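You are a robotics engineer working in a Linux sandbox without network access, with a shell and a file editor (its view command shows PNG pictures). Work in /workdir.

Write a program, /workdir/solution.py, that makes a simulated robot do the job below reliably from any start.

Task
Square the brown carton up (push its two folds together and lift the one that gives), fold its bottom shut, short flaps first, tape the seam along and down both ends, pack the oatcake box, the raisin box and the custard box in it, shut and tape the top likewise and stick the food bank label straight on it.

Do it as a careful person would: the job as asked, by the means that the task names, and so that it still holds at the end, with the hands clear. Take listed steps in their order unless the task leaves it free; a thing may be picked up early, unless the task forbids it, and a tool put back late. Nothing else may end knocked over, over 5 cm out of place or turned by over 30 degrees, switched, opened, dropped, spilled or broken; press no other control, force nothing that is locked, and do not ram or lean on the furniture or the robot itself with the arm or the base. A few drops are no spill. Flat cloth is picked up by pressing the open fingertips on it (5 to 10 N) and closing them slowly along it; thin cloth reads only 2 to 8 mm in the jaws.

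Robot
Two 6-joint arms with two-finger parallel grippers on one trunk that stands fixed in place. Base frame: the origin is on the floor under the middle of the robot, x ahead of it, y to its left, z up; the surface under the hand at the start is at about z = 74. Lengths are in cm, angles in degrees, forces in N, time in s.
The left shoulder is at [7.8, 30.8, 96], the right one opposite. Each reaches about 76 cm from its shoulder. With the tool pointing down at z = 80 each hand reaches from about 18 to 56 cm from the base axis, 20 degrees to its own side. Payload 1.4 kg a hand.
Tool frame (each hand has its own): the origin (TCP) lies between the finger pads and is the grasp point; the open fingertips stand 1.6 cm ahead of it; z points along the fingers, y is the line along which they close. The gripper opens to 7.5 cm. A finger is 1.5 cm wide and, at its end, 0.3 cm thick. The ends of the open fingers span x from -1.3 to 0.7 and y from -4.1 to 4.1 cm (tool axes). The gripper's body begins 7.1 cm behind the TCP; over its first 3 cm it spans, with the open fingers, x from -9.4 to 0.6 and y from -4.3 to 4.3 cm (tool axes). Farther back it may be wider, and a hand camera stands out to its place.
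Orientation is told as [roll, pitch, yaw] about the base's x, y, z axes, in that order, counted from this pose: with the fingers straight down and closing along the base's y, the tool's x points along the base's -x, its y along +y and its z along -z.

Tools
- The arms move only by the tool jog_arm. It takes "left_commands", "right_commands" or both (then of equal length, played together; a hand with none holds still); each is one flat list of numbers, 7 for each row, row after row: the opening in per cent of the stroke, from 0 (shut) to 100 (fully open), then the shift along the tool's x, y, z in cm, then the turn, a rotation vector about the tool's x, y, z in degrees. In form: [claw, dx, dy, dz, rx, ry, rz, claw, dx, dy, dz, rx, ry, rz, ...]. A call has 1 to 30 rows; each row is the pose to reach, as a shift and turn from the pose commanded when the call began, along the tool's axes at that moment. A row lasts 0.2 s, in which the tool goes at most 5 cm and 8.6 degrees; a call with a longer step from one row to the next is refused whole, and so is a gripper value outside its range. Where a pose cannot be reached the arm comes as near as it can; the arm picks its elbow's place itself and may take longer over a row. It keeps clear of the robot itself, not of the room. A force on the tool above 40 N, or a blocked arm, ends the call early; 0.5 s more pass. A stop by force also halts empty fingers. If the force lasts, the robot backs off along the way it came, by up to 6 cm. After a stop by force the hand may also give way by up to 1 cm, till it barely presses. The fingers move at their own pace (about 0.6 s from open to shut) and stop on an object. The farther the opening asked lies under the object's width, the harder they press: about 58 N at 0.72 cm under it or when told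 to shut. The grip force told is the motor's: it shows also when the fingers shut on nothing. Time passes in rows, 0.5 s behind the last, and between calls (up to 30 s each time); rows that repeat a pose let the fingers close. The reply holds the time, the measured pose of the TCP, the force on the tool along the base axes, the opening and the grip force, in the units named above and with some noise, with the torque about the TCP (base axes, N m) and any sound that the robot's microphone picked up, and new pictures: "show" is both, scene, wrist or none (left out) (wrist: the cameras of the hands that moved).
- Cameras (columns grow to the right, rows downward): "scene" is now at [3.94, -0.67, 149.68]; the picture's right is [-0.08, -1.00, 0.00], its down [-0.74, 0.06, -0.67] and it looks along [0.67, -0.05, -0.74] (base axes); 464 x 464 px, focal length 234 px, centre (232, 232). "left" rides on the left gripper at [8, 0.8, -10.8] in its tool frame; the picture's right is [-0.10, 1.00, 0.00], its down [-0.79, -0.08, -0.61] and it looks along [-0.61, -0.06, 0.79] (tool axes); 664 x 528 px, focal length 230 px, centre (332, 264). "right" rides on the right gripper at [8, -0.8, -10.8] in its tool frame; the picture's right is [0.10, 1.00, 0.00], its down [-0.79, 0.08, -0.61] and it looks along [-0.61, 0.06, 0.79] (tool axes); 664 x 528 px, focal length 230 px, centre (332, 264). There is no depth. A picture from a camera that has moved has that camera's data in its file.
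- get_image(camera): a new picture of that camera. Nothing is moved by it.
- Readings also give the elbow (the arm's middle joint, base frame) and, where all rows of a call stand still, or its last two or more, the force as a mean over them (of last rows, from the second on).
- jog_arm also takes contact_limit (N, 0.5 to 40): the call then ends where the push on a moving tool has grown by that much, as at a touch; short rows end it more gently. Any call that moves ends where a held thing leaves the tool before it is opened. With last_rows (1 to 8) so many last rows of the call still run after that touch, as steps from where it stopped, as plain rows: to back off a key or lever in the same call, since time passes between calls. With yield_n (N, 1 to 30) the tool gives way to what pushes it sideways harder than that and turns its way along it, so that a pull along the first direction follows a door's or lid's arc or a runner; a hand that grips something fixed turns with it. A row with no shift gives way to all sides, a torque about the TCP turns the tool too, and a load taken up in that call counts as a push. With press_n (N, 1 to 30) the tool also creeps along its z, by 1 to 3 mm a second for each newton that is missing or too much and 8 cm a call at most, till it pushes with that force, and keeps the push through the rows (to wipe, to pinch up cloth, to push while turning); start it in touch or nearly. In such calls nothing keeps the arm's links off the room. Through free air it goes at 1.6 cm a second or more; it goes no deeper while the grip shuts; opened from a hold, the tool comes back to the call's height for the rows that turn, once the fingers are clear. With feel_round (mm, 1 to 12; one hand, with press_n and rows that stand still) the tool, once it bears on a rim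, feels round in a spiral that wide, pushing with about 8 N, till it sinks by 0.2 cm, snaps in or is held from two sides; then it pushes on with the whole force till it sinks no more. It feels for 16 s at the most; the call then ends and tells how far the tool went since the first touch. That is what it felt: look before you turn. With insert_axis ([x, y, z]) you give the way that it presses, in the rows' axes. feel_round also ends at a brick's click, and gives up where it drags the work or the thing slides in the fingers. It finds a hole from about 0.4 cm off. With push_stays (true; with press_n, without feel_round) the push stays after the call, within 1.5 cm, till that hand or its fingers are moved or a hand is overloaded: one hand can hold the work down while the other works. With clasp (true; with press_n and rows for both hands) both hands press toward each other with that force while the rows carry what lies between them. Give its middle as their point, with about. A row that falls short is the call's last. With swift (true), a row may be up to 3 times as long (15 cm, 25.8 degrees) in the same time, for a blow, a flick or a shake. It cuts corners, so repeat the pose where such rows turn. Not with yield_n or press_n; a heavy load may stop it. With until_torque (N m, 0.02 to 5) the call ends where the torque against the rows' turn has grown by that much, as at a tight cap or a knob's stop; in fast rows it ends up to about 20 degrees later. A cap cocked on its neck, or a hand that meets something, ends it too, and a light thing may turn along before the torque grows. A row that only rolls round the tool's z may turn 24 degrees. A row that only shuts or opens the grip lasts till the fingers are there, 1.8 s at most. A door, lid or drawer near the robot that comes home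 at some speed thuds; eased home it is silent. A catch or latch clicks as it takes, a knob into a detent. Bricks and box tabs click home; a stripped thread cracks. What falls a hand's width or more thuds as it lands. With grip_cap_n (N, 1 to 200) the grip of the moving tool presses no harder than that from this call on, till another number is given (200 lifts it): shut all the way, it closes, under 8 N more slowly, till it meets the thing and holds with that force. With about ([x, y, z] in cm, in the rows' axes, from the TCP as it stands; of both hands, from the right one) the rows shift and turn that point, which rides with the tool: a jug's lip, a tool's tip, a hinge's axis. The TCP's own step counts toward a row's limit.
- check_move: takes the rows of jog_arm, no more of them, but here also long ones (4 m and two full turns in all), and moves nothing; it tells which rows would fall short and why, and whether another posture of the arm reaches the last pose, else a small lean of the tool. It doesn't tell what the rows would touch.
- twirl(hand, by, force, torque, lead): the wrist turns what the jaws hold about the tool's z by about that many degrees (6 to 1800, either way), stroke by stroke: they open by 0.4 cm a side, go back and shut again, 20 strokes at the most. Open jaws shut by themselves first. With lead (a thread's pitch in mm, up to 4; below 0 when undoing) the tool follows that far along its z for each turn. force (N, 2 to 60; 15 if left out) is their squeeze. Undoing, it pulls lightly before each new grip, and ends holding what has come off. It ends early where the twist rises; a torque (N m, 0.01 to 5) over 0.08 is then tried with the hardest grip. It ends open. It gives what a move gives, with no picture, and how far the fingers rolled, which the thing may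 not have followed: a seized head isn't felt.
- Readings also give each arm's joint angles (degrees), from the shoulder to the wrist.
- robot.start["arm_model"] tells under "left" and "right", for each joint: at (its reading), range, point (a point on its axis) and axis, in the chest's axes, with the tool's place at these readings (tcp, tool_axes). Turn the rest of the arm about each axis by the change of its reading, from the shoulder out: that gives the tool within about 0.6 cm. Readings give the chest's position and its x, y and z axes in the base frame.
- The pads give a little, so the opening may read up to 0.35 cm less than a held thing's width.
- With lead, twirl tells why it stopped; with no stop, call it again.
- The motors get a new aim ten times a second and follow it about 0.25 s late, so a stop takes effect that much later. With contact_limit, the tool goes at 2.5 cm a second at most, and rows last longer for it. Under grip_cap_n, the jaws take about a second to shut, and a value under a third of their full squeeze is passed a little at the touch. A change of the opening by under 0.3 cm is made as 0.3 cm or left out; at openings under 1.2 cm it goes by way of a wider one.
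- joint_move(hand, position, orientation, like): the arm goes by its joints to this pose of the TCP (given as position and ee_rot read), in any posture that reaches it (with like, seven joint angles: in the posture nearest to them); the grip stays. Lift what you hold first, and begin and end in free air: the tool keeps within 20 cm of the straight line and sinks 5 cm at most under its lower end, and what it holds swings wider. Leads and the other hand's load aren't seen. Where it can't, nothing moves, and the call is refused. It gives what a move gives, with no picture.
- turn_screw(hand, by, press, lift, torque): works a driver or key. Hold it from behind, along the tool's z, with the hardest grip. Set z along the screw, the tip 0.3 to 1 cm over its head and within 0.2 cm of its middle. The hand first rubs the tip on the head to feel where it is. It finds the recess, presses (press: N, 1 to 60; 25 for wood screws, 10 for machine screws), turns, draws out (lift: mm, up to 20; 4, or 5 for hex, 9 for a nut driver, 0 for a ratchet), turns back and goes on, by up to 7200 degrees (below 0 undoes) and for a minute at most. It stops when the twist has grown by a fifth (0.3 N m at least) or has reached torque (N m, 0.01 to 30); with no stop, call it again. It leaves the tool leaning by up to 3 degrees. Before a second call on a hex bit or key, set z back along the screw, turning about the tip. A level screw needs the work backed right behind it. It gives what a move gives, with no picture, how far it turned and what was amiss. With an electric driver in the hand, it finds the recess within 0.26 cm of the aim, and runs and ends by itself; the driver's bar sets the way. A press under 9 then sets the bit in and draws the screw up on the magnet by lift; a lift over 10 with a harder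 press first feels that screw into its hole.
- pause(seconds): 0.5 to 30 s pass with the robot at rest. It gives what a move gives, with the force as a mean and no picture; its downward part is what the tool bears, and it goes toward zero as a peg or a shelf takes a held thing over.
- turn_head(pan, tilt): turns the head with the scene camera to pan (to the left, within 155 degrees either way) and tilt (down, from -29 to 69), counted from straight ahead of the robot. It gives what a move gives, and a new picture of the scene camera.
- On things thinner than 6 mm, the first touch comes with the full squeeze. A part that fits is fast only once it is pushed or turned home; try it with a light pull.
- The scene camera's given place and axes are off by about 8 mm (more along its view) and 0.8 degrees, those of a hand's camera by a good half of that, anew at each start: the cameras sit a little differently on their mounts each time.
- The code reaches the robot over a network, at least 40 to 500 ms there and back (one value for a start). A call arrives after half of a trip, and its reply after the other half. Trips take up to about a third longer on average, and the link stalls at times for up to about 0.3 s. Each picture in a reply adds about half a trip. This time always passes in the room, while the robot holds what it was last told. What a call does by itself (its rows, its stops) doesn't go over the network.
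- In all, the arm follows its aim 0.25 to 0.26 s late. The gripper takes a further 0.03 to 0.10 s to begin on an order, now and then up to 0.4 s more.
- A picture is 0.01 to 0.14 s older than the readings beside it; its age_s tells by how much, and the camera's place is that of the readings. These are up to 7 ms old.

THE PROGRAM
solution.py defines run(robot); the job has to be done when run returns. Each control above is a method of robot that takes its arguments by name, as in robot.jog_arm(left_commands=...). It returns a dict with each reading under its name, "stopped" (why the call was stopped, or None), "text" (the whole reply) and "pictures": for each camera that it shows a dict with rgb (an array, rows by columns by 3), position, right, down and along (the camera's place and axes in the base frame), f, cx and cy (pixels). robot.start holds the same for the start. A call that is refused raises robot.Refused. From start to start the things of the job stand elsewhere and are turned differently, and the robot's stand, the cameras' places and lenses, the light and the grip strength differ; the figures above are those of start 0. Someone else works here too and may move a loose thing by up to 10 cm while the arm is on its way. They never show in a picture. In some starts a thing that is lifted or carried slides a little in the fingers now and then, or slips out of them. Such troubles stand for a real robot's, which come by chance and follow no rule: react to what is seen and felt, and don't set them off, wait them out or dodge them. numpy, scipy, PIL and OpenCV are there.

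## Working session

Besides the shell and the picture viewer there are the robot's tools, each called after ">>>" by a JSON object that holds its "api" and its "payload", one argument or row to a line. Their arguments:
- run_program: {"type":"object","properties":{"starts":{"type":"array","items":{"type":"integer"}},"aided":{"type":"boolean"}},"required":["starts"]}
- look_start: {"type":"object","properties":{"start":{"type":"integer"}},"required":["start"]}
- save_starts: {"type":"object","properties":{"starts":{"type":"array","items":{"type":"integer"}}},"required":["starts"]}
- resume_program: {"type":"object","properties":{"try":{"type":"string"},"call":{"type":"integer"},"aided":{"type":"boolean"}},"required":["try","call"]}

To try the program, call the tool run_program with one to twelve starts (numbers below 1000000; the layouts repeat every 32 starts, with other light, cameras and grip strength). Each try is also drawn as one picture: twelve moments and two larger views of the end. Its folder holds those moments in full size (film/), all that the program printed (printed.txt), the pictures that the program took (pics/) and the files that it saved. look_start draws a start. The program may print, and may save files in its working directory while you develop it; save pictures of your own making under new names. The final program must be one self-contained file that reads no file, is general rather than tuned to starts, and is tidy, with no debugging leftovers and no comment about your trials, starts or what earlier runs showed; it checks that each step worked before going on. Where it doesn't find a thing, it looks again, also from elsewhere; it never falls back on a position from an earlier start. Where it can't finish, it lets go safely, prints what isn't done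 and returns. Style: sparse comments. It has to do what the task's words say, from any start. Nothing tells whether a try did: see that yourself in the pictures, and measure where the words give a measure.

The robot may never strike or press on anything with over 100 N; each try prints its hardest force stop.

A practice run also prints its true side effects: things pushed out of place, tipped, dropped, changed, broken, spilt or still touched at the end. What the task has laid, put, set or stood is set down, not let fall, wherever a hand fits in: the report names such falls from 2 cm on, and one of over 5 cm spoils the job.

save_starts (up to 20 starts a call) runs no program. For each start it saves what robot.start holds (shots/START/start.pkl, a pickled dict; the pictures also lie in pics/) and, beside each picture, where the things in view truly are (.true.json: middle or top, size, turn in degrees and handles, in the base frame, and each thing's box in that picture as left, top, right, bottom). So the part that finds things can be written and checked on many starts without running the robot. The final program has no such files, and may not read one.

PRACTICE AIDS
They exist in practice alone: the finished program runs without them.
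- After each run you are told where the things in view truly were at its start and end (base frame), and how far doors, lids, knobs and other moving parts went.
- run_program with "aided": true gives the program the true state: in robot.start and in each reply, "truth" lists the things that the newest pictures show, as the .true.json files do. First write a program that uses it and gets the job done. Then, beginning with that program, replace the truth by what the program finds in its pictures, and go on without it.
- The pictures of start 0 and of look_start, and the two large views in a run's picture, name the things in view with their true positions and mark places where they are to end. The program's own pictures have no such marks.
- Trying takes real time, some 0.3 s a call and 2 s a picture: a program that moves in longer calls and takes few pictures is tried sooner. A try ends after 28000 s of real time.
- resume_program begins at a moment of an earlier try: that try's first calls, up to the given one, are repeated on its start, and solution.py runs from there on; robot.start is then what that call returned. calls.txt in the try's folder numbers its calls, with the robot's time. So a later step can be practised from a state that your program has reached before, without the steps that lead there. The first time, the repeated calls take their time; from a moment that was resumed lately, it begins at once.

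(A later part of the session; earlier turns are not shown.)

```bash
cd /workdir && wc -l src/*.py && sed -n 1,330p src/job.py
```

```text
   244 src/bot.py
    63 src/dev.py
   479 src/eyes.py
    67 src/fake.py
    14 src/final.py
  1036 src/job.py
   174 src/kin.py
    12 src/main.py
   213 src/poses.py
     4 src/x.py
     7 src/x1.py
     1 src/x2.py
  2314 total


# ---------------------------------------------------------------- looking and recovering

class Worker(Body):
    def __init__(self, robot):
        super().__init__(robot)
        self.packed, self.missed, self.put_down = [], [], None
        self.form, self.hinge, self.limp, self.fallen = FLAT_FORM, None, True, False
        self.label = self.gun_home = self.feeder_home = self.holder = None
        pictures = robot.start['pictures']
        self.white = {hand: table_shade(View(pictures[hand]))[1] for hand in HANDS}
        self.mount = {hand: find_hand_mount(pictures[hand], self.white[hand], self.arm[hand]) for hand in HANDS}

    def slack(self, hand, aims, *without):
        """The least room, in cm, that these aims leave to the joints' limits and to things not meant to be touched."""
        least = np.inf
        for aim in aims:
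            q, margin = aim.joints(hand)
            if margin < 0:
                return margin - 10
            s = balls(hand, q, (aim.grip or 0) * 0.075)
            asked = balls(hand, q + give(hand, q, aim.p, aim.f)) if aim.f.any() else s
            least = min(least, margin / 3, off_plate(s), off_plate(asked), *(b.gap(s) for b in self.blocks(*without)[1:]))
        return least

    def go(self, left=None, right=None, **options):
        if not self.move(left, right, **options):
            raise Trouble('an arm was stopped')

    def one(self, hand, aims, **options):
        self.go(**{hand: aims}, **options)

    def both(self, aims, **options):
        self.go(*map(aims, HANDS), **options)

    def leave(self, hand):
        way, self.arm[hand].way_out = self.arm[hand].way_out, []
        self.one(hand, way, step=1.5)

    def wait(self, seconds):
        self.take(self.robot.pause(seconds=seconds))

    def look(self):
        view = View(self.robot.get_image(camera='scene')['pictures']['scene'], self.mount['scene'])
        arms = np.vstack([self.shape(h, ik(h, arm.p, arm.R)[0]) for h, arm in self.arm.items()])
        self.sight = Sight(view, table_shade(view)[0], arms)
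        return self.sight

    def peer(self, hand):
        """A look through a hand's camera, with the dark fingers left out."""
        sight = Sight(View(self.robot.get_image(camera=hand)['pictures'][hand], self.mount[hand]), self.white[hand])
        arm = self.arm[hand]
        wedge = sight.area([arm.point(A(0.7, s * (arm.width / 2 + y), z)) for s in (1, -1) for y, z in ((1, 2.4), (6, -6), (6, -13))])
        sight.seen = 1 - cv2.dilate(cv2.medianBlur(fingers(sight.shade), 15), KERNEL) * wedge
        return sight

    def seek(self, name, finder):
        """Finds a thing in the newest picture, or else from other places."""
        found = finder(self.sight)
        for pan, tilt in ((25, 62), (-25, 62)):
            if found is None:
                self.take(self.robot.turn_head(pan=pan, tilt=tilt))
                found = finder(self.look())
                self.take(self.robot.turn_head(**HEAD))
        for hand in HANDS:
            if found is None:
                self.travel(**{hand: LOOKOUT[hand]})
                found = finder(self.peer(hand))
                self.rest()
        if found is None:
            raise Trouble(f'the {name} is not to be seen as it should be')
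        return found

    def survey(self):
        self.rest()
        self.look()
        for name in BOXES:
            if name not in self.packed:
                self.things[name] = self.seek(name, lambda sight: sight.box(name, self.top))
        self.find_gun()
        self.find_label(self.label is None)
        note(self, 'survey')

    def find_gun(self):
        def finder(sight):
            gun = None if self.fallen else sight.gun(self.top)
            return gun or self.gun_home and sight.tumbled_gun(Block((self.edge + 23, -35, TABLE), 0, (46, 80, 5)), self.things['carton'])

        self.things['gun'] = self.seek('tape gun', finder)
        self.fallen = isinstance(self.things['gun'], Tumbled)

    def find_label(self, needed):
        def finder(sight):
            return sight.label(Block((self.edge + 36, self.side - 50, TABLE), 0, (36, 100, 5)))

        self.label = self.seek('label', finder) if needed else finder(self.sight) or self.label
        self.things['feeder'] = Block(self.label.at(1.4), self.label.yaw, (14.2, 12, 7.6))

    def likeliest(self, sight, forms, guesses=()):
        fits = [(sight.card(self.top, self.things.get('gun'), form, guess), form) for form, guess in zip_longest(forms, guesses)]
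        return max((f for f in fits if f[0] and f[0].fit > (0.8 if f[1] is LYING_FORM else 0.88)), key=lambda f: f[0].fit, default=None)

    def find_carton(self, *forms):
        """Surveys the table and finds the carton in the form it last had, or in the likeliest of those given."""
        self.survey()
        self.things['carton'], self.form = self.seek('carton', lambda sight: self.likeliest(sight, forms or [self.form]))
        note(self, 'carton')
        return self.things['carton']

    def expect(self, place, form=None):
        self.form = form or self.form
        self.things['carton'] = Block(place.foot, place.yaw, self.form.size)

    def unmoved(self, name, old, new, within):
        note(self, 'unmoved', name, new and (new.foot - old.foot)[:2], new and round(wrap(new.yaw - old.yaw, 180), 1), getattr(new, 'fit', ''))
        if new is None or norm(new.foot - old.foot) > within or abs(wrap(new.yaw - old.yaw, 180)) > 5 * within:
            raise Trouble(f'the {name} has moved')
        return new

    def confirm_carton(self):
        carton = self.things['carton']
        self.unmoved('carton', carton, self.look().card(self.top, self.things.get('gun'), self.form, carton), 1.6)

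    def back_off(self):
        """Sets down what a hand still holds and takes both hands clear."""
        for hand, arm in self.arm.items():
            if arm.width < 1 and arm.load:
                arm.held = arm.load = self.put_down = None
                self.fallen |= hand == 'right'
            way, arm.way_out, arm.loose = arm.way_out, [], arm.loose and self.holder is not None
            if not way and norm(arm.p - REST[hand].p) > 4:
                grip = arm.grip if arm.held is not None or arm.grip < 5 and arm.width < 0.15 else min(100, arm.width / 0.075 + 30)
                here = Aim(arm.p, arm.R, TCP, grip=grip)
                backward = -arm.R[:, 2] * (arm.held is None)
                options = [here.but(by) for by in (backward * 5 + Z * 3, backward * 2 + Z * 5, Z * 5, Z * 2)]
                way = [here, next((aim for aim in options if self.slack(hand, [aim], *self.things) > 0), here)]
            if way:
                self.move(**{hand: way}, step=1.2)
                self.align(arm)
        for _ in range(3):
            try:
                return self.put_down and self.put_down()
            except Trouble as trouble:
                print(f'setting down: {trouble}')

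    def attempt(self, step, *args, tries=6):
        for left in reversed(range(tries)):
            try:
                return step(*args)
            except (Trouble, self.robot.Refused, ValueError, IndexError, cv2.error) as trouble:
                note(self, 'error', __import__('traceback').format_exc() if not isinstance(trouble, Trouble) else '')
                print(f'{step.__name__}: {trouble}')
                self.back_off()
                if not left:
                    raise Trouble(trouble) from None


# ---------------------------------------------------------------- the job

class Job(Worker):
    def begin(self):
        self.rest()
        self.mount['scene'] = find_mount(self.take(self.robot.turn_head(**HEAD))['pictures']['scene'])
        self.edge, self.side = self.look().table()
        self.top = Block((self.edge + 26, self.side - 63, TABLE), 0, (52, 126, 5))
        self.find_carton()

    def make_room(self):
        """Eases the label feeder back a little where it leaves the carton too little room."""
        for _ in range(3):
            self.find_carton()
            label, self.feeder_home = self.label, self.feeder_home or self.label
            by = min(56 - self.things['feeder'].corners()[:, 0].min(), 4 - norm(label.foot - self.feeder_home.foot))
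            if by < 0.7:
                return
            way = (-3, 4), (-2.5, -5.7), (1, -5.7), (3.2, -5.7)
            ways = [(hand, [label_aim(label, hand, *at, 0, tilt) for at in way]) for hand in HANDS for tilt in (56, 52)]
            hand, way = max(ways, key=lambda way: min(self.slack(*way, 'feeder'), 2))
            arm, along = self.arm[hand], label.W @ X
            self.travel(**{hand: way[0]})
            self.one(hand, way[1:3], step=2)
            self.steady(hand)
            arm.way_out = way[2::-1]
            self.one(hand, way[3], step=0.6)
            start, push, lead, moved = arm.point(), 7, 0, []
            while push < 27 and np.ptp(moved or [0]) < by - 0.2:
                self.one(hand, way[3].but(along * lead, p=start, f=along * push - Z * 2), step=0.5)
                moved.append((arm.point() - start) @ along)
                push, lead = (push, lead + 0.3) if moved[-1] > lead + 0.1 else (push + 2, lead)
                note(self, 'feeder', 'food bank label', moved[-1], push)
            self.leave(hand)

    @property
    def spot(self):
        """Where the carton is worked on."""
        limit = self.things['feeder'].corners()[:, 0].min() - 15
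        return Block((max(min(39, limit), self.edge + 9), -1, TABLE), 0, self.form.size)

    # ------------------------------------------------------------ boxes

    @property
    def verge(self):
        """How far to the left the boxes have to lie to be out of the way."""
        return min(25.5, self.side - 21)

    def grasps(self, name, options):
        box, rated = self.things[name], []
        for grasp in options:
            aims = [box_aim(box, grasp, up, 100) for up in (0, 5)]
            if min(aim.joints('left')[1] for aim in aims) > 3:
                room = min(self.slack('left', aims[:1], name), 0.5)
                rated.append((np.abs(grasp) @ (3, 0.5, 2, 0) - room * 25 + self.missed.count((name, grasp)) * 15, room, grasp))
        return [grasp for _, room, grasp in sorted(rated) if room > -0.8]

    def lift_box(self, name, grasp):
        box = self.things[name]
        self.travel(box_aim(box, grasp, 5, 100))
        self.go(box_aim(box, grasp, 3.2))
        box = blend(box, self.unmoved(name, box, self.peer('left').box(name, Block(box.foot, 0, (24, 24, 4))), 2.4), 0.9)
        self.go(box_aim(box, grasp, 2.8))
        self.steady('left')
        self.missed.append((name, grasp))
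        self.go(box_aim(box, grasp), step=1)
        if self.left.p[2] > self.left.aim.point(TCP)[2] + 1.4 + abs(grasp[2]) / 40:
            raise Trouble(f'a finger came down on the {name}')
        self.go(box_aim(box, grasp, grip=0), hold=5, grip_cap_n=16)
        note(self, 'box', name, self.left.width)
        if abs(self.left.width - box.size[1]) > 0.7:
            raise Trouble(f'missed the {name}')
        del self.things[name], self.missed[-1]
        aim = self.left.aim
        along = aim.R.T @ box.W
        self.left.held = np.array([[*(aim.at + along @ A(x, 0, 2)), 3] for x in np.linspace(-1, 1, 3) * (box.size[0] / 2 - 2)])
        self.left.load, self.put_down = (1.2, aim.at), lambda: self.set_box(name, box, grasp)
        self.go(box_aim(box, grasp, 5.5), step=2)

    def release(self, by):
        self.left.held = self.left.load = self.put_down = None
        self.go(self.left.aim.but(grip=min(100, (self.left.width + by) / 0.075)), hold=3)

    def set_box(self, name, place, grasp):
        self.travel(box_aim(place, grasp, 5.5))
        self.go([box_aim(place, grasp, 1.5), box_aim(place, grasp, -0.2)], step=1.2)
        self.release(1.7)
        self.things[name] = place
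        self.go(box_aim(place, grasp, 5))

    def parking(self, name, grasp, handy):
        """A free place at the left for a box held so; if handy, one where an upright hand can take it again."""
        box, level = self.things[name], (grasp[0], grasp[1], 0, grasp[3])
        others = self.blocks(name)[1:] + [Block((50, self.verge - 42, TABLE), 0, (70, 80, 5))]
        places = [Block((x, y, TABLE), yaw, box.size) for x in np.arange(max(self.edge + 4.5, 27), 64, 1.5)
                  for y in np.arange(self.side - 4.5, self.verge + 2.5, -1) for yaw in (0, 90, 180, -90)]
        for place in sorted(places, key=lambda b: b.foot[0] - b.foot[1] + abs(wrap(b.yaw - box.yaw)) / 40):
            rim = place.rim()
            if rim[:, 0].min() < self.edge + 1.5 or rim[:, 1].max() > self.side - 1.5 or min(b.gap(rim) for b in others) < 2.7:
                continue
            slack = [self.slack('left', [box_aim(place, g, up, 97) for up in (0, 5.5)], name)
                     for g in (level, *pack_grasps(name))]
            if slack[0] > 0.5 and (not handy or max(slack[1:]) > 1):
                return place, level
        return None

    def park(self, name):
        options = [(shift, pitch, side, turn) for turn in (0, 180) for shift in (0, 2, -2)
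                   for pitch in range(-50, 51, 10) for side in (0, 8, -8)]
        for handy, grasp in product((True, False), self.grasps(name, options)[:6]):
            found = self.parking(name, grasp, handy)
            if found:
                self.lift_box(name, grasp)
                self.set_box(name, *found)
                return True
        return False

    def draw(self, name):
        """Draws a box that the jaws can't take toward the shoulder, under the pad of the farther finger."""
        box = self.things[name]
        back = unit(A(6, 30, TABLE) - box.foot)
        top = eased('left', Aim(box.at(z=box.size[2]) + back * 0.3, lean(heading(-back), 15, -90), TIP + Y * 3.9, grip=100))
        place = Block(box.foot + back * 10, box.yaw, box.size)
        if place.foot[0] < self.edge + 7 or place.foot[1] > self.side - 7:
            raise Trouble(f'no hold on the {name}')
        self.travel(top.but(back * 2 + Z * 6))
        self.go(top.but(Z * 1.5))
        self.steady('left')
        end = top.but(back * 10)
        self.go([top, top.but(f=-Z * 4), end.but(f=back * 2 - Z * 4), end, end.but(Z * 6)], step=1)
        self.things[name] = place

    def clear_table(self):
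        zone = Block((50, self.verge - 40, TABLE), 0, (70, 80, 5))
        for _ in range(8):
            self.find_carton()
            names = [name for name in BOXES if name in self.things and zone.gap(self.things[name].rim()) < 0]
            if not names:
                return
            names.sort(key=lambda name: -self.things[name].foot[1])
            if not any(map(self.park, names)):
                self.draw(names[0])
        raise Trouble('no way to move the boxes aside')

    # ------------------------------------------------------------ squaring up

    def opening_slack(self, flat):
        swept = Block(flat.at(0, 6), flat.yaw, (25.2, 49.4, 15))
        rooms = {name: spacing(b, swept) for name, b in self.things.items() if name != 'carton'}
        if self.label.foot[1] > flat.at(12.6, 8.5)[1]:
            # Only a short flap comes near, and the label's free end yields to it.
            rooms['feeder'] = max(rooms['feeder'], min(spacing(Block(self.label.at(2.6), self.label.yaw, FEEDER), swept), 0.9))
        room = min(*rooms.values(), flat.at(-14, 6)[0] - self.edge, flat.corners()[:, 0].min() - self.edge + 2)
        if room < 0:
            return room - 3
        tube = Block(flat.at(0, 7.6), flat.yaw, TUBE)
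        feel, hold = pin_aims(flat)
        right = [raise_aim(flat, 0.2, a, out) for a, out in ((0, 2.5), (45, 0), (90, 0), (140, 0))]
        right += [upend_aim(tube, 0, *more, grip=100) for more in ((45, -2.5), (27, 2.5, 0))]
        left = min(self.slack('left', [feel.but(Z * 5, f=Z * 0), feel, hold], 'carton'), (flat.foot[0] - 39) / 2, (flat.foot[1] + 20) / 2)
        return min(room, left, self.slack('right', right, 'carton'))

    def flat_place(self, flat):
        places = [Block((x, y, TABLE), yaw, FLAT) for x in np.r_[39:42:0.5, 42:54] for y in range(-20, -3, 2) for yaw in range(-20, 21, 5)]
        places.sort(key=lambda b: norm(b.foot - flat.foot) + abs(b.yaw - flat.yaw) / 6 + abs(b.yaw) / 4 + abs(b.foot[1] + 12) / 3 + 9 * (b.foot[1] < -15))
        best = -np.inf, None
        for place in places:
            best = max(best, (self.opening_slack(place), place), key=lambda b: b[0])
            if best[0] > 1.2:
                break
        return best
```

```bash
cd /workdir && sed -n 330,680p src/job.py
```

```text
    def drag(self, flat, place, angle):
        above = 6 + 2 * WIDE * sin(angle)
        self.travel(*(drag_aim(flat, h, above) for h in HANDS))
        self.confirm_carton()
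        self.both(lambda h: drag_aim(flat, h, 0.2), step=1.5)
        z = {h: self.arm[h].point()[2] - TABLE for h in HANDS}
        way = [blend(flat, place, t) for t in np.linspace(0, 1, 5)]
        pull = {h: unit(drag_aim(place, h, 0).p - drag_aim(flat, h, 0).p + 1e-3) * 3 - Z * 6 for h in HANDS}
        self.both(lambda h: [drag_aim(flat, h, z[h], -Z * 6)] + [drag_aim(b, h, z[h], pull[h]) for b in way], step=1.2)
        self.both(lambda h: [drag_aim(place, h, z[h], -Z * 3), drag_aim(place, h, z[h]), drag_aim(place, h, above)])
        self.things['carton'] = Block(place.foot, place.yaw, FLAT + Z * (above - 6))

    def find_fold(self):
        """The carton's outline when flat, and how far its wall stands up."""
        return unfolded(self.find_carton(FLAT_FORM, TUBE_FORM), self.form)

    def lay_out(self):
        """Slides the carton, while it is still about flat, to where both hands can open it."""
        flat, angle = self.find_fold()
        for _ in range(3 * (angle < 35)):
            slack, place = self.flat_place(flat)
            note(self, 'lay', place.foot, place.yaw, slack, self.opening_slack(flat))
            if self.opening_slack(flat) > min(slack - 0.5, 0.7) and abs(flat.yaw) < 22:
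                break
            self.drag(flat, place, angle)
            flat, angle = self.find_fold()
        return flat, angle

    def pin(self, flat):
        """Gets the left fingertip onto the lower layer; returns the table's height as the right one reads it."""
        def aim(x, z, press=0):
            return feel.but(flat.W @ A(x + 1.6, 0, z), f=-Z * press)

        (feel, hold), over = pin_aims(flat), raise_aim(flat, 0, 0, 2.5)
        self.travel(aim(-1.6, 5), over.but(Z * 8))
        self.confirm_carton()
        self.go(aim(-1.6, -0.8), over.but(-Z * 0.6), step=1.2)
        z, floor = (self.arm[h].point()[2] - TABLE for h in HANDS)
        self.go(aim(-1.6, z, 11))
        bare, x, up = self.left.point()[2], 1.0, 0.45
        for least in (0.2, 0.12, 0.12, 0.12, 0.12):
            self.left.way_out = [aim(x, z + 0.7), aim(x - 2.5, z + 2), aim(x - 2.5, 7)]
            self.go([aim(x - 2.6, z + up + 0.4), aim(x - 1.8, z + up), aim(x, z + up)], step=0.5)
            height = self.left.point()[2] - TABLE - z
            self.go(aim(x, z + 0.35, 11))
            thickness = self.left.point()[2] - bare
            note(self, 'pin', height, thickness)
            if least < thickness < 0.55:
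                hold = hold.but(p=self.left.aim.p)
                self.go(hold, turn=3)
                self.left.way_out = [hold.but(flat.W @ A(*by), f=Z * 0) for by in ((0, 0, 0.4), (-2, 0, 1.7), (-3, 0, 7))]
                note(self, 'pinned', hold.f)
                return floor
            self.go([aim(x, z + 2), aim(x - 2.6, z + 2)], step=1)
            if thickness < 0.55:
                x, up = x + 0.8, up + (0.7 - height) * (thickness < 0.12)
            else:
                up -= max(height - 0.85, 0.2)
        raise Trouble('found no hold on the lower layer')

    def see_fold(self, flat):
        """Like find_fold, with the hands staying on the carton."""
        guesses = flat, Block(flat.at(0, 7.6), flat.yaw, TUBE)
        carton, self.form = self.likeliest(self.look(), (FLAT_FORM, TUBE_FORM), guesses) or (None, self.form)
        if carton is None:
            raise Trouble('lost sight of the carton')
        self.things['carton'] = carton
        note(self, 'carton')
        return unfolded(carton, self.form)

    def square_up(self):
        flat, angle = self.lay_out()
        if angle > 85:
            return
        floor = self.pin(flat)
        flat, angle = self.see_fold(flat)
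        self.go(right=[raise_aim(flat, floor + 0.25, max(angle - 20, 0), out) for out in (2, -2.4)], step=0.6)
        touch = (self.right.aim.p - self.right.point()) @ flat.W @ Y - 2 if angle < 5 else 0
        note(self, 'under', touch)
        self.go(right=[raise_aim(flat, floor, max(a, angle - 20), touch * (1 - a / 90), 6 if a < 5 else 4.5)
                       for a in (0, 3, 10, 20, 30, 45, 60)], step=1.2)
        note(self, 'raised')
        if self.see_fold(flat)[1] < 40:
            raise Trouble('the fold did not come up')
        bend = 139
        for _ in range(3):
            self.go(right=[raise_aim(flat, floor, a, 0, 4) for a in np.linspace(75, bend, 6)], step=1.2)
            note(self, 'bent', bend)
            self.wait(8)
            self.go(right=[raise_aim(flat, floor, a, 1) for a in (bend - 10, 112, 100)] + [raise_aim(flat, floor, 88, 5)], step=1.5)
            angle = self.see_fold(flat)[1]
            if not 55 < angle < 88:
                break
            bend = min(bend + (91 - angle) * 1.5, 152)
        self.go(right=self.right.aim.but((0, -3, 3)))
        self.leave('left')
        if self.find_fold()[1] < 84:
            raise Trouble('the carton is not square')

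    def tip_up(self, lying, spot):
        """Takes the lying carton by its upper near flap, draws it upright and carries it to the spot."""
        near = Block(lying.at(spot.foot[0] - lying.at(lying.size[0] / 2 + WIDE)[0]), lying.yaw, lying.size)
        goal = Block(spot.at(-lying.size[0] / 2 - WIDE - 1, np.clip(near.foot[1] - spot.foot[1], 0, 5) * self.limp), spot.yaw, lying.size)
        way = [upend_aim(lying, 0, 50, -3, grip=100).but((0, -3, 2)), upend_aim(lying, 0, 45, -2.5, 0, 100), upend_aim(lying, 0, up=0, grip=100)]
        self.travel(right=way[0])
        self.confirm_carton()
        self.right.way_out, self.right.loose = way[::-1], True
        self.go(right=way[1:], step=2)
        self.go(right=[upend_aim(lying, 0, up=0, grip=45), upend_aim(lying, 10, grip=32), upend_aim(lying, 20, grip=20)], step=1.5)
        self.go(right=upend_aim(lying, 20), hold=4, grip_cap_n=20)
        note(self, 'pinched', self.right.width)
        if not 0.1 < self.right.width < 1:
            raise Trouble('missed the flap')
        self.right.way_out, self.right.loose = [upend_aim(near, 70, 55, -4, grip=100)], False
        self.go(right=[upend_aim(blend(lying, near, min((a - 20) / 40, 1)), a, up=a / 55) for a in range(27, 91, 9)], step=2, turn=3)
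        note(self, 'stood')
        self.right.way_out = []
        start, end = (upend_aim(place, 90, up=2.6) for place in (near, goal))
        self.go(right=[start, end.but(Y * np.clip(end.p[1] - start.p[1], -2, 2)), end], step=1.2, turn=3)
        note(self, 'carried')
        self.go(right=[upend_aim(goal, 90, up=0.3), upend_aim(goal, 90, up=0.3, grip=50)], step=1, hold=2)
        self.go(right=[upend_aim(goal, 90, 60, -5, grip=70), upend_aim(goal, 90, 50, -6, grip=70).but((-2, -3, 0))], step=1.5)

    def stand_up(self, hinge, form):
        upright = LIMP_FORM if self.limp else standing(hinge, 0, 0, 0)
        for _ in range(5):
            carton = self.find_carton(form, upright) if self.hinge == hinge else self.find_carton(form)
            right = upright if self.hinge == hinge and self.sight.open_above(carton) else form
            if self.form is not right:
                carton = self.find_carton(right)
            if right is upright:
                return
            propped = carton.fit < 0.94 and spacing(carton, self.things['feeder']) < 1
            if propped or abs(carton.yaw) > 20 or self.slack('right', [upend_aim(carton, 0, up=0, grip=100)], 'carton') < -0.5:
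                self.swing(A(max(43, self.edge + carton.size[0] / 2 + 1.4), -4, TABLE), -carton.yaw, True)
            else:
                self.hinge = hinge
                self.tip_up(carton, self.spot)
                self.expect(self.spot, upright)
        raise Trouble('the carton did not stand up')

    # ------------------------------------------------------------ moving the carton

    def clasp(self, aim, force):
        """Brings both fingertips onto opposite walls; returns how far out of their aims they bear."""
        self.travel(*(aim(h, 3.5, 0).but(Z * 2.5) for h in HANDS))
        self.confirm_carton()
        self.both(lambda h: aim(h, 1.5, 0), step=2)
        self.steady(*HANDS)
        self.both(lambda h: [aim(h, 0, 0), aim(h, -0.3, min(force, 4))], step=0.7)
        out = np.mean([(self.arm[h].point() - aim(h, 0, 0).p) @ (aim(h, 1, 0).p - aim(h, 0, 0).p) for h in HANDS])
        note(self, 'clasp', round(out, 2))
        if abs(out) > 1.2:
            raise Trouble('the fingers did not meet the walls')
        return out

    def swing(self, goal, turn, lying=False):
        """Holds two opposite walls between shut fingertips, slides the carton and turns it as far as the arms allow."""
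        def aim(h, out, f, t=0, up=0):
            centre = carton.foot + (goal - carton.foot) * t + Z * ((LYING[2] if lying else self.hinge) - 2.8 + up)
            return clasp_aim(centre, way + by * t, reach, h, 40 if lying or carton.size[2] < self.hinge + 6 else 48, out, f, lead * (t > 0))

        carton = self.things['carton']
        pairs = [(90 + wrap(carton.yaw + offset, 180), reach) for offset, reach in ((0, LONG), (90, WIDE))[:2 - lying]]
        strokes = [(np.clip(way + turn, 45, 135) - way, way, reach) for way, reach in pairs if abs(way - 90) < 53 or lying]
        by, way, reach = min(strokes, key=lambda s: abs(turn - s[0]))
        lead, force = np.clip(by / 5, -1, 1) * (0.3 + 0.55 * len(self.packed)), 2.5 if self.limp else 5 + 0.7 * len(self.packed)
        out = self.clasp(aim, force)
        self.both(lambda h: [aim(h, out, force, t) for t in np.linspace(0, 1, 9)], step=1, hold=1)
        note(self, 'swung')
        self.both(lambda h: [aim(h, out, 0, 1), aim(h, 2, 0, 1), aim(h, 2.5, 0, 1, 3)], step=1)
        self.expect(Block(goal, carton.yaw + by, carton.size))

    def shove(self, by):
        """Pushes the carton away, or draws it nearer, by the two ends of a long wall."""
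        carton, way = self.things['carton'], np.sign(by)
        goal = Block(carton.foot + X * by, 0, carton.size)
        self.travel(*(shove_aim(carton, h, way, 3).but((0, 2 * SIDE[h], 2)) for h in HANDS))
        self.confirm_carton()
        self.both(lambda h: shove_aim(carton, h, way, 1.5), step=2)
        self.steady(*HANDS)
        push = X * way * 0.5 * len(self.packed)
        self.both(lambda h: [shove_aim(place, h, way).but(f=push) for place in (carton, goal)], step=0.7, hold=1)
        self.both(lambda h: [shove_aim(goal, h, way, 1.5), shove_aim(goal, h, way, 2).but((0, 4 * SIDE[h], 3))], step=1.5)
        self.expect(goal)

    def position(self, place=None, taped_end=False):
        """Brings the standing carton square onto its place; if asked, with its taped end to the left."""
        for _ in range(9):
            carton, goal = self.find_carton(), (place or self.spot).foot
            turn, off = -carton.yaw, carton.foot - goal
            if taped_end and self.sight.taped(carton, self.hinge + 0.3, -1) > self.sight.taped(carton, self.hinge + 0.3, 1) + 0.3:
                turn = (turn + 200) % 360 - 20 if abs(turn) < 20 else wrap(turn + 180)
            cramped = off[0] > 3 and min(self.slack(h, [shove_aim(carton, h, -1, 3)], 'carton') for h in HANDS) < 0
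            if abs(turn) > 8 or abs(off[1]) > 3 or cramped:
                self.swing(goal, turn)
            elif not max(-1.6, self.edge + 8 - goal[0]) < off[0] < np.clip(42 - goal[0], 1.6, 3):
                self.shove(-off[0])
            else:
                return carton
        raise Trouble('the carton does not come into place')

    def topple(self):
        """Lets the shut carton down on its far side, pivoting between two fingertips."""
        def aim(h, out, f, angle=0):
            return topple_aim(carton, edge, h, angle, out, f)

        carton = self.find_carton(standing(UPTURNED))
        if self.sight.taped(carton, UPTURNED + 0.3, 1) < 0.3:
            return
        carton, edge = self.position(), self.spot.at(-6)
        out = self.clasp(aim, 7.5)
        self.both(lambda h: [aim(h, out, 7.5, a) for a in range(0, 91, 10)], step=1, hold=2)
        note(self, 'toppled')
        self.both(lambda h: [aim(h, out, 0, 90), aim(h, 2, 0, 90), aim(h, 3.5, 0, 90).but(Z * 3)], step=1)
        self.expect(Block(edge + X * LYING[0] / 2, 0, LYING), LYING_FORM)
        carton = self.find_carton(LYING_FORM)
        if self.sight.taped(carton, LYING[2], 1) > 0.3:
            raise Trouble('the carton did not tip over')

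    # ------------------------------------------------------------ flaps

    def touch_flaps(self, aims, confirm=True):
        """Brings fingertips onto flaps; aims gives their poses by how far off the card they are."""
        self.travel(**aims(3))
        if confirm:
            self.confirm_carton()
        self.go(**aims(1.5))
        self.steady(*aims(0))
        self.go(**aims(0), step=1)

    def crease(self, carton, long, hands, angles, brace=None):
        """Folds flaps, matching the fingers' push to how far they lag; a hand that braces the carton feels it slide."""
        others = {h: arm.aim.but(p=arm.point()) for h, arm in self.arm.items() if h not in hands and arm.aim.f.any()}
        push, resist, slide, down, across = 5.5 if long else 4, 0, 0, dict.fromkeys(hands, 0), carton.W @ X
        near = long and 'left' in hands
        for angle in angles:
            for _ in range(5 if angle < 70 else 3):
                aims = {h: flap_aim(carton, self.hinge, h, long, angle, 0, push, down[h]) for h in hands}
                sideways = sum(aim.f for aim in aims.values()) * (0.6, 0.6, 0) + across * resist
                self.go(**{h: aim.but(across * np.clip(slide, -1, 1)) for h, aim in aims.items()},
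                        **{h: aim.but(f=aim.f - sideways) for h, aim in others.items()}, step=1)
                slide = (self.arm[brace].point() - others[brace].p) @ across if brace else 0
                off = {h: self.arm[h].point(aim.at) - aim.p - across * slide for h, aim in aims.items()}
                lag = np.mean([flap_axes(carton, h, long, angle)[0] @ off[h] for h in hands])
                note(self, 'crease' if long else 'crs', angle, round(lag, 2), round(push, 1), round(resist, 1), A(*down.values()), 'brown carton')
                for h in hands:
                    down[h] = np.clip(down[h] + 1.5 * (off[h][2] - lag * sin(angle)), -(4.5 if near else 2) * max(cos(angle), 0), 3)
                if not long and angle < 80:
                    lag = max(flap_axes(carton, h, long, angle - 15)[0] @ off[h] for h in hands) - 0.2
                push = np.clip(push + 1.8 * lag, 5.5 if near and angle < 70 else 2, 12 if long else 7)
                resist = np.clip(resist + 2 * slide, -5, 5)
                if lag < 0.45:
                    break
            if not -5 < lag < 2 or min(flap_axes(carton, h, long, angle)[1] @ off[h] for h in hands) < -3:
                raise Trouble('a flap does not follow the finger')

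    def feel_flap(self, carton, start):
        """The carton's place as the left hand feels it: a light push bends the unfolded near flap by a known little."""
        if start:
            return carton
        aim = flap_aim(carton, self.hinge, 'left', True, 12, 0, 5.5)
        self.go(aim, step=1)
        ahead = (aim.p - self.left.point()) @ flap_axes(carton, 'left', True, 12)[0]
        note(self, 'felt', ahead)
        return Block(carton.at(np.clip(1.5 * ahead, -0.3, 1.5)), carton.yaw, carton.size)

    def leave_flaps(self, carton, long, angles):
        self.go(**{h: [flap_aim(carton, self.hinge, h, long, a, 1.5) for a in np.linspace(angle - 12, 45, 5)] for h, angle in angles.items()}, step=1.5)

    def fold_short(self):
        """Bends the short flaps well past level, so that they stay down; boxes inside stop the right one."""
        def within_reach(hand):
            return self.slack(hand, [flap_aim(carton, self.hinge, hand, False, *at) for at in ((0, 3), (90, 0), (159, 0))], 'carton') > 0.5

        carton, before, open_form = self.find_carton(), self.form, standing(self.hinge, 0, 0, 0)
        if not (self.limp and abs(carton.yaw) < 18 and all(map(within_reach, HANDS))):
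            carton = self.position()
        deep = ['left'] if self.packed else HANDS
        self.touch_flaps(lambda out: {h: flap_aim(carton, self.hinge, h, False, 0, out) for h in HANDS})
        self.crease(carton, False, HANDS, (14, 24, 34, 46, 60, 75, 92))
        self.crease(carton, False, deep, (110, 130, 147, 159))
        self.wait(4)
        self.leave_flaps(carton, False, {h: 159 if h in deep else 92 for h in HANDS})
        self.both(lambda h: flap_aim(carton, self.hinge, h, False, 40, 4), step=2)
        note(self, 'short')
        carton = self.find_carton(standing(self.hinge, 90, 0, 0), open_form)
        if self.form is open_form:
            self.expect(carton, before)
            raise Trouble('a short flap still stands')
        self.limp = False

    def long_flaps(self):
        """Finds the carton, and by how much its near and its far flap are folded."""
        forms = {standing(self.hinge, 90, near, far): far for near, far in product((0, 25, 53), repeat=2)}
        carton = self.find_carton(*forms)
        note(self, 'flaps', self.sight.near_flap(carton, self.hinge), forms[self.form], self.sight.far_flap(carton, self.hinge))
        return self.sight.near_flap(carton, self.hinge), min(forms[self.form], self.sight.far_flap(carton, self.hinge))

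    def fold_far(self, carton, start):
        """The right hand folds the empty carton's far flap while the left one braces the near wall."""
        def flap(*more):
            return flap_aim(carton, self.hinge, 'right', True, *more)

        def wall(*more):
            return flap_aim(carton, self.hinge, 'left', True, 0, *more).but(carton.W @ A(0, -5, -7.3))

        self.touch_flaps(lambda out: {'left': wall(out), 'right': flap(start, out)})
        self.go(wall(0, 1))
        self.crease(carton, True, ['right'], [a for a in LONG_STEPS if a > start], 'left')
        self.go(wall(0), flap(90, 0, 9))
        self.wait(4)
        self.leave_flaps(carton, True, {'right': 90})
        self.go(wall(3), self.right.aim.but((-1, -6, 3)), step=2)

    def fold_near(self, carton, start):
        """The left hand folds the near flap while the right one holds the carton down by the far one."""
        def press(z, f=0):
            return Aim(carton.at(2.8 + min(z, 3) ** 2 / 9, -4, self.hinge + z), carton.W @ lean(90, 32), f=-Z * f, grip=0)

        self.touch_flaps(lambda out: {'left': flap_aim(carton, self.hinge, 'left', True, start, out + 0.7), 'right': press(4 + out)})
        self.go(right=[press(2, 3), press(0.4, 8), press(0.4, 15)], step=1)
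        felt = self.feel_flap(carton, start)
        self.crease(felt, True, ['left'], [a for a in LONG_STEPS if a > start], 'right')
        self.go(flap_aim(felt, self.hinge, 'left', True, 90, 0, 9), press(0.4, 9))
        self.wait(4)
        self.leave_flaps(felt, True, {'left': 90})
        self.go(self.left.aim.but((0, 3, 3)), [press(0.4), press(7), press(7).but(-Y * 5)], step=1.5)

    def fold_near_packed(self, carton, start):
        """The right hand keeps its short flap down till the near flap is over it."""
        def short(*more):
            return flap_aim(carton, self.hinge, 'right', False, *more).but(carton.W @ X * 2.6, R=carton.W @ lean(90, 32), at=TIP, grip=0)

        self.touch_flaps(lambda out: {'left': flap_aim(carton, self.hinge, 'left', True, start, out), 'right': short(45, out)})
        self.go(right=[short(70, 0, 2), short(95, 0, 5), short(95, 0, 11)], step=1)
        note(self, 'anchor')
        if self.right.point()[2] < self.right.aim.p[2] - 1.3:
            self.go(right=short(125, 0, 0, 11), step=1)
        felt = self.feel_flap(carton, start)
        self.crease(felt, True, ['left'], [a for a in LONG_STEPS[:8] if a > start])
        self.go(right=[short(85), short(50, 3), short(30, 5)], step=1.5)
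        self.crease(felt, True, ['left'], LONG_STEPS[8:])
        self.go(flap_aim(felt, self.hinge, 'left', True, 90, 0, 10))
        self.wait(4)
        self.leave_flaps(felt, True, {'left': 90})
        self.go(self.left.aim.but((0, 3, 4)))

    def fold_far_packed(self, carton, start):
        """The left hand steadies the carton on the near flap while the right one folds the far flap."""
```

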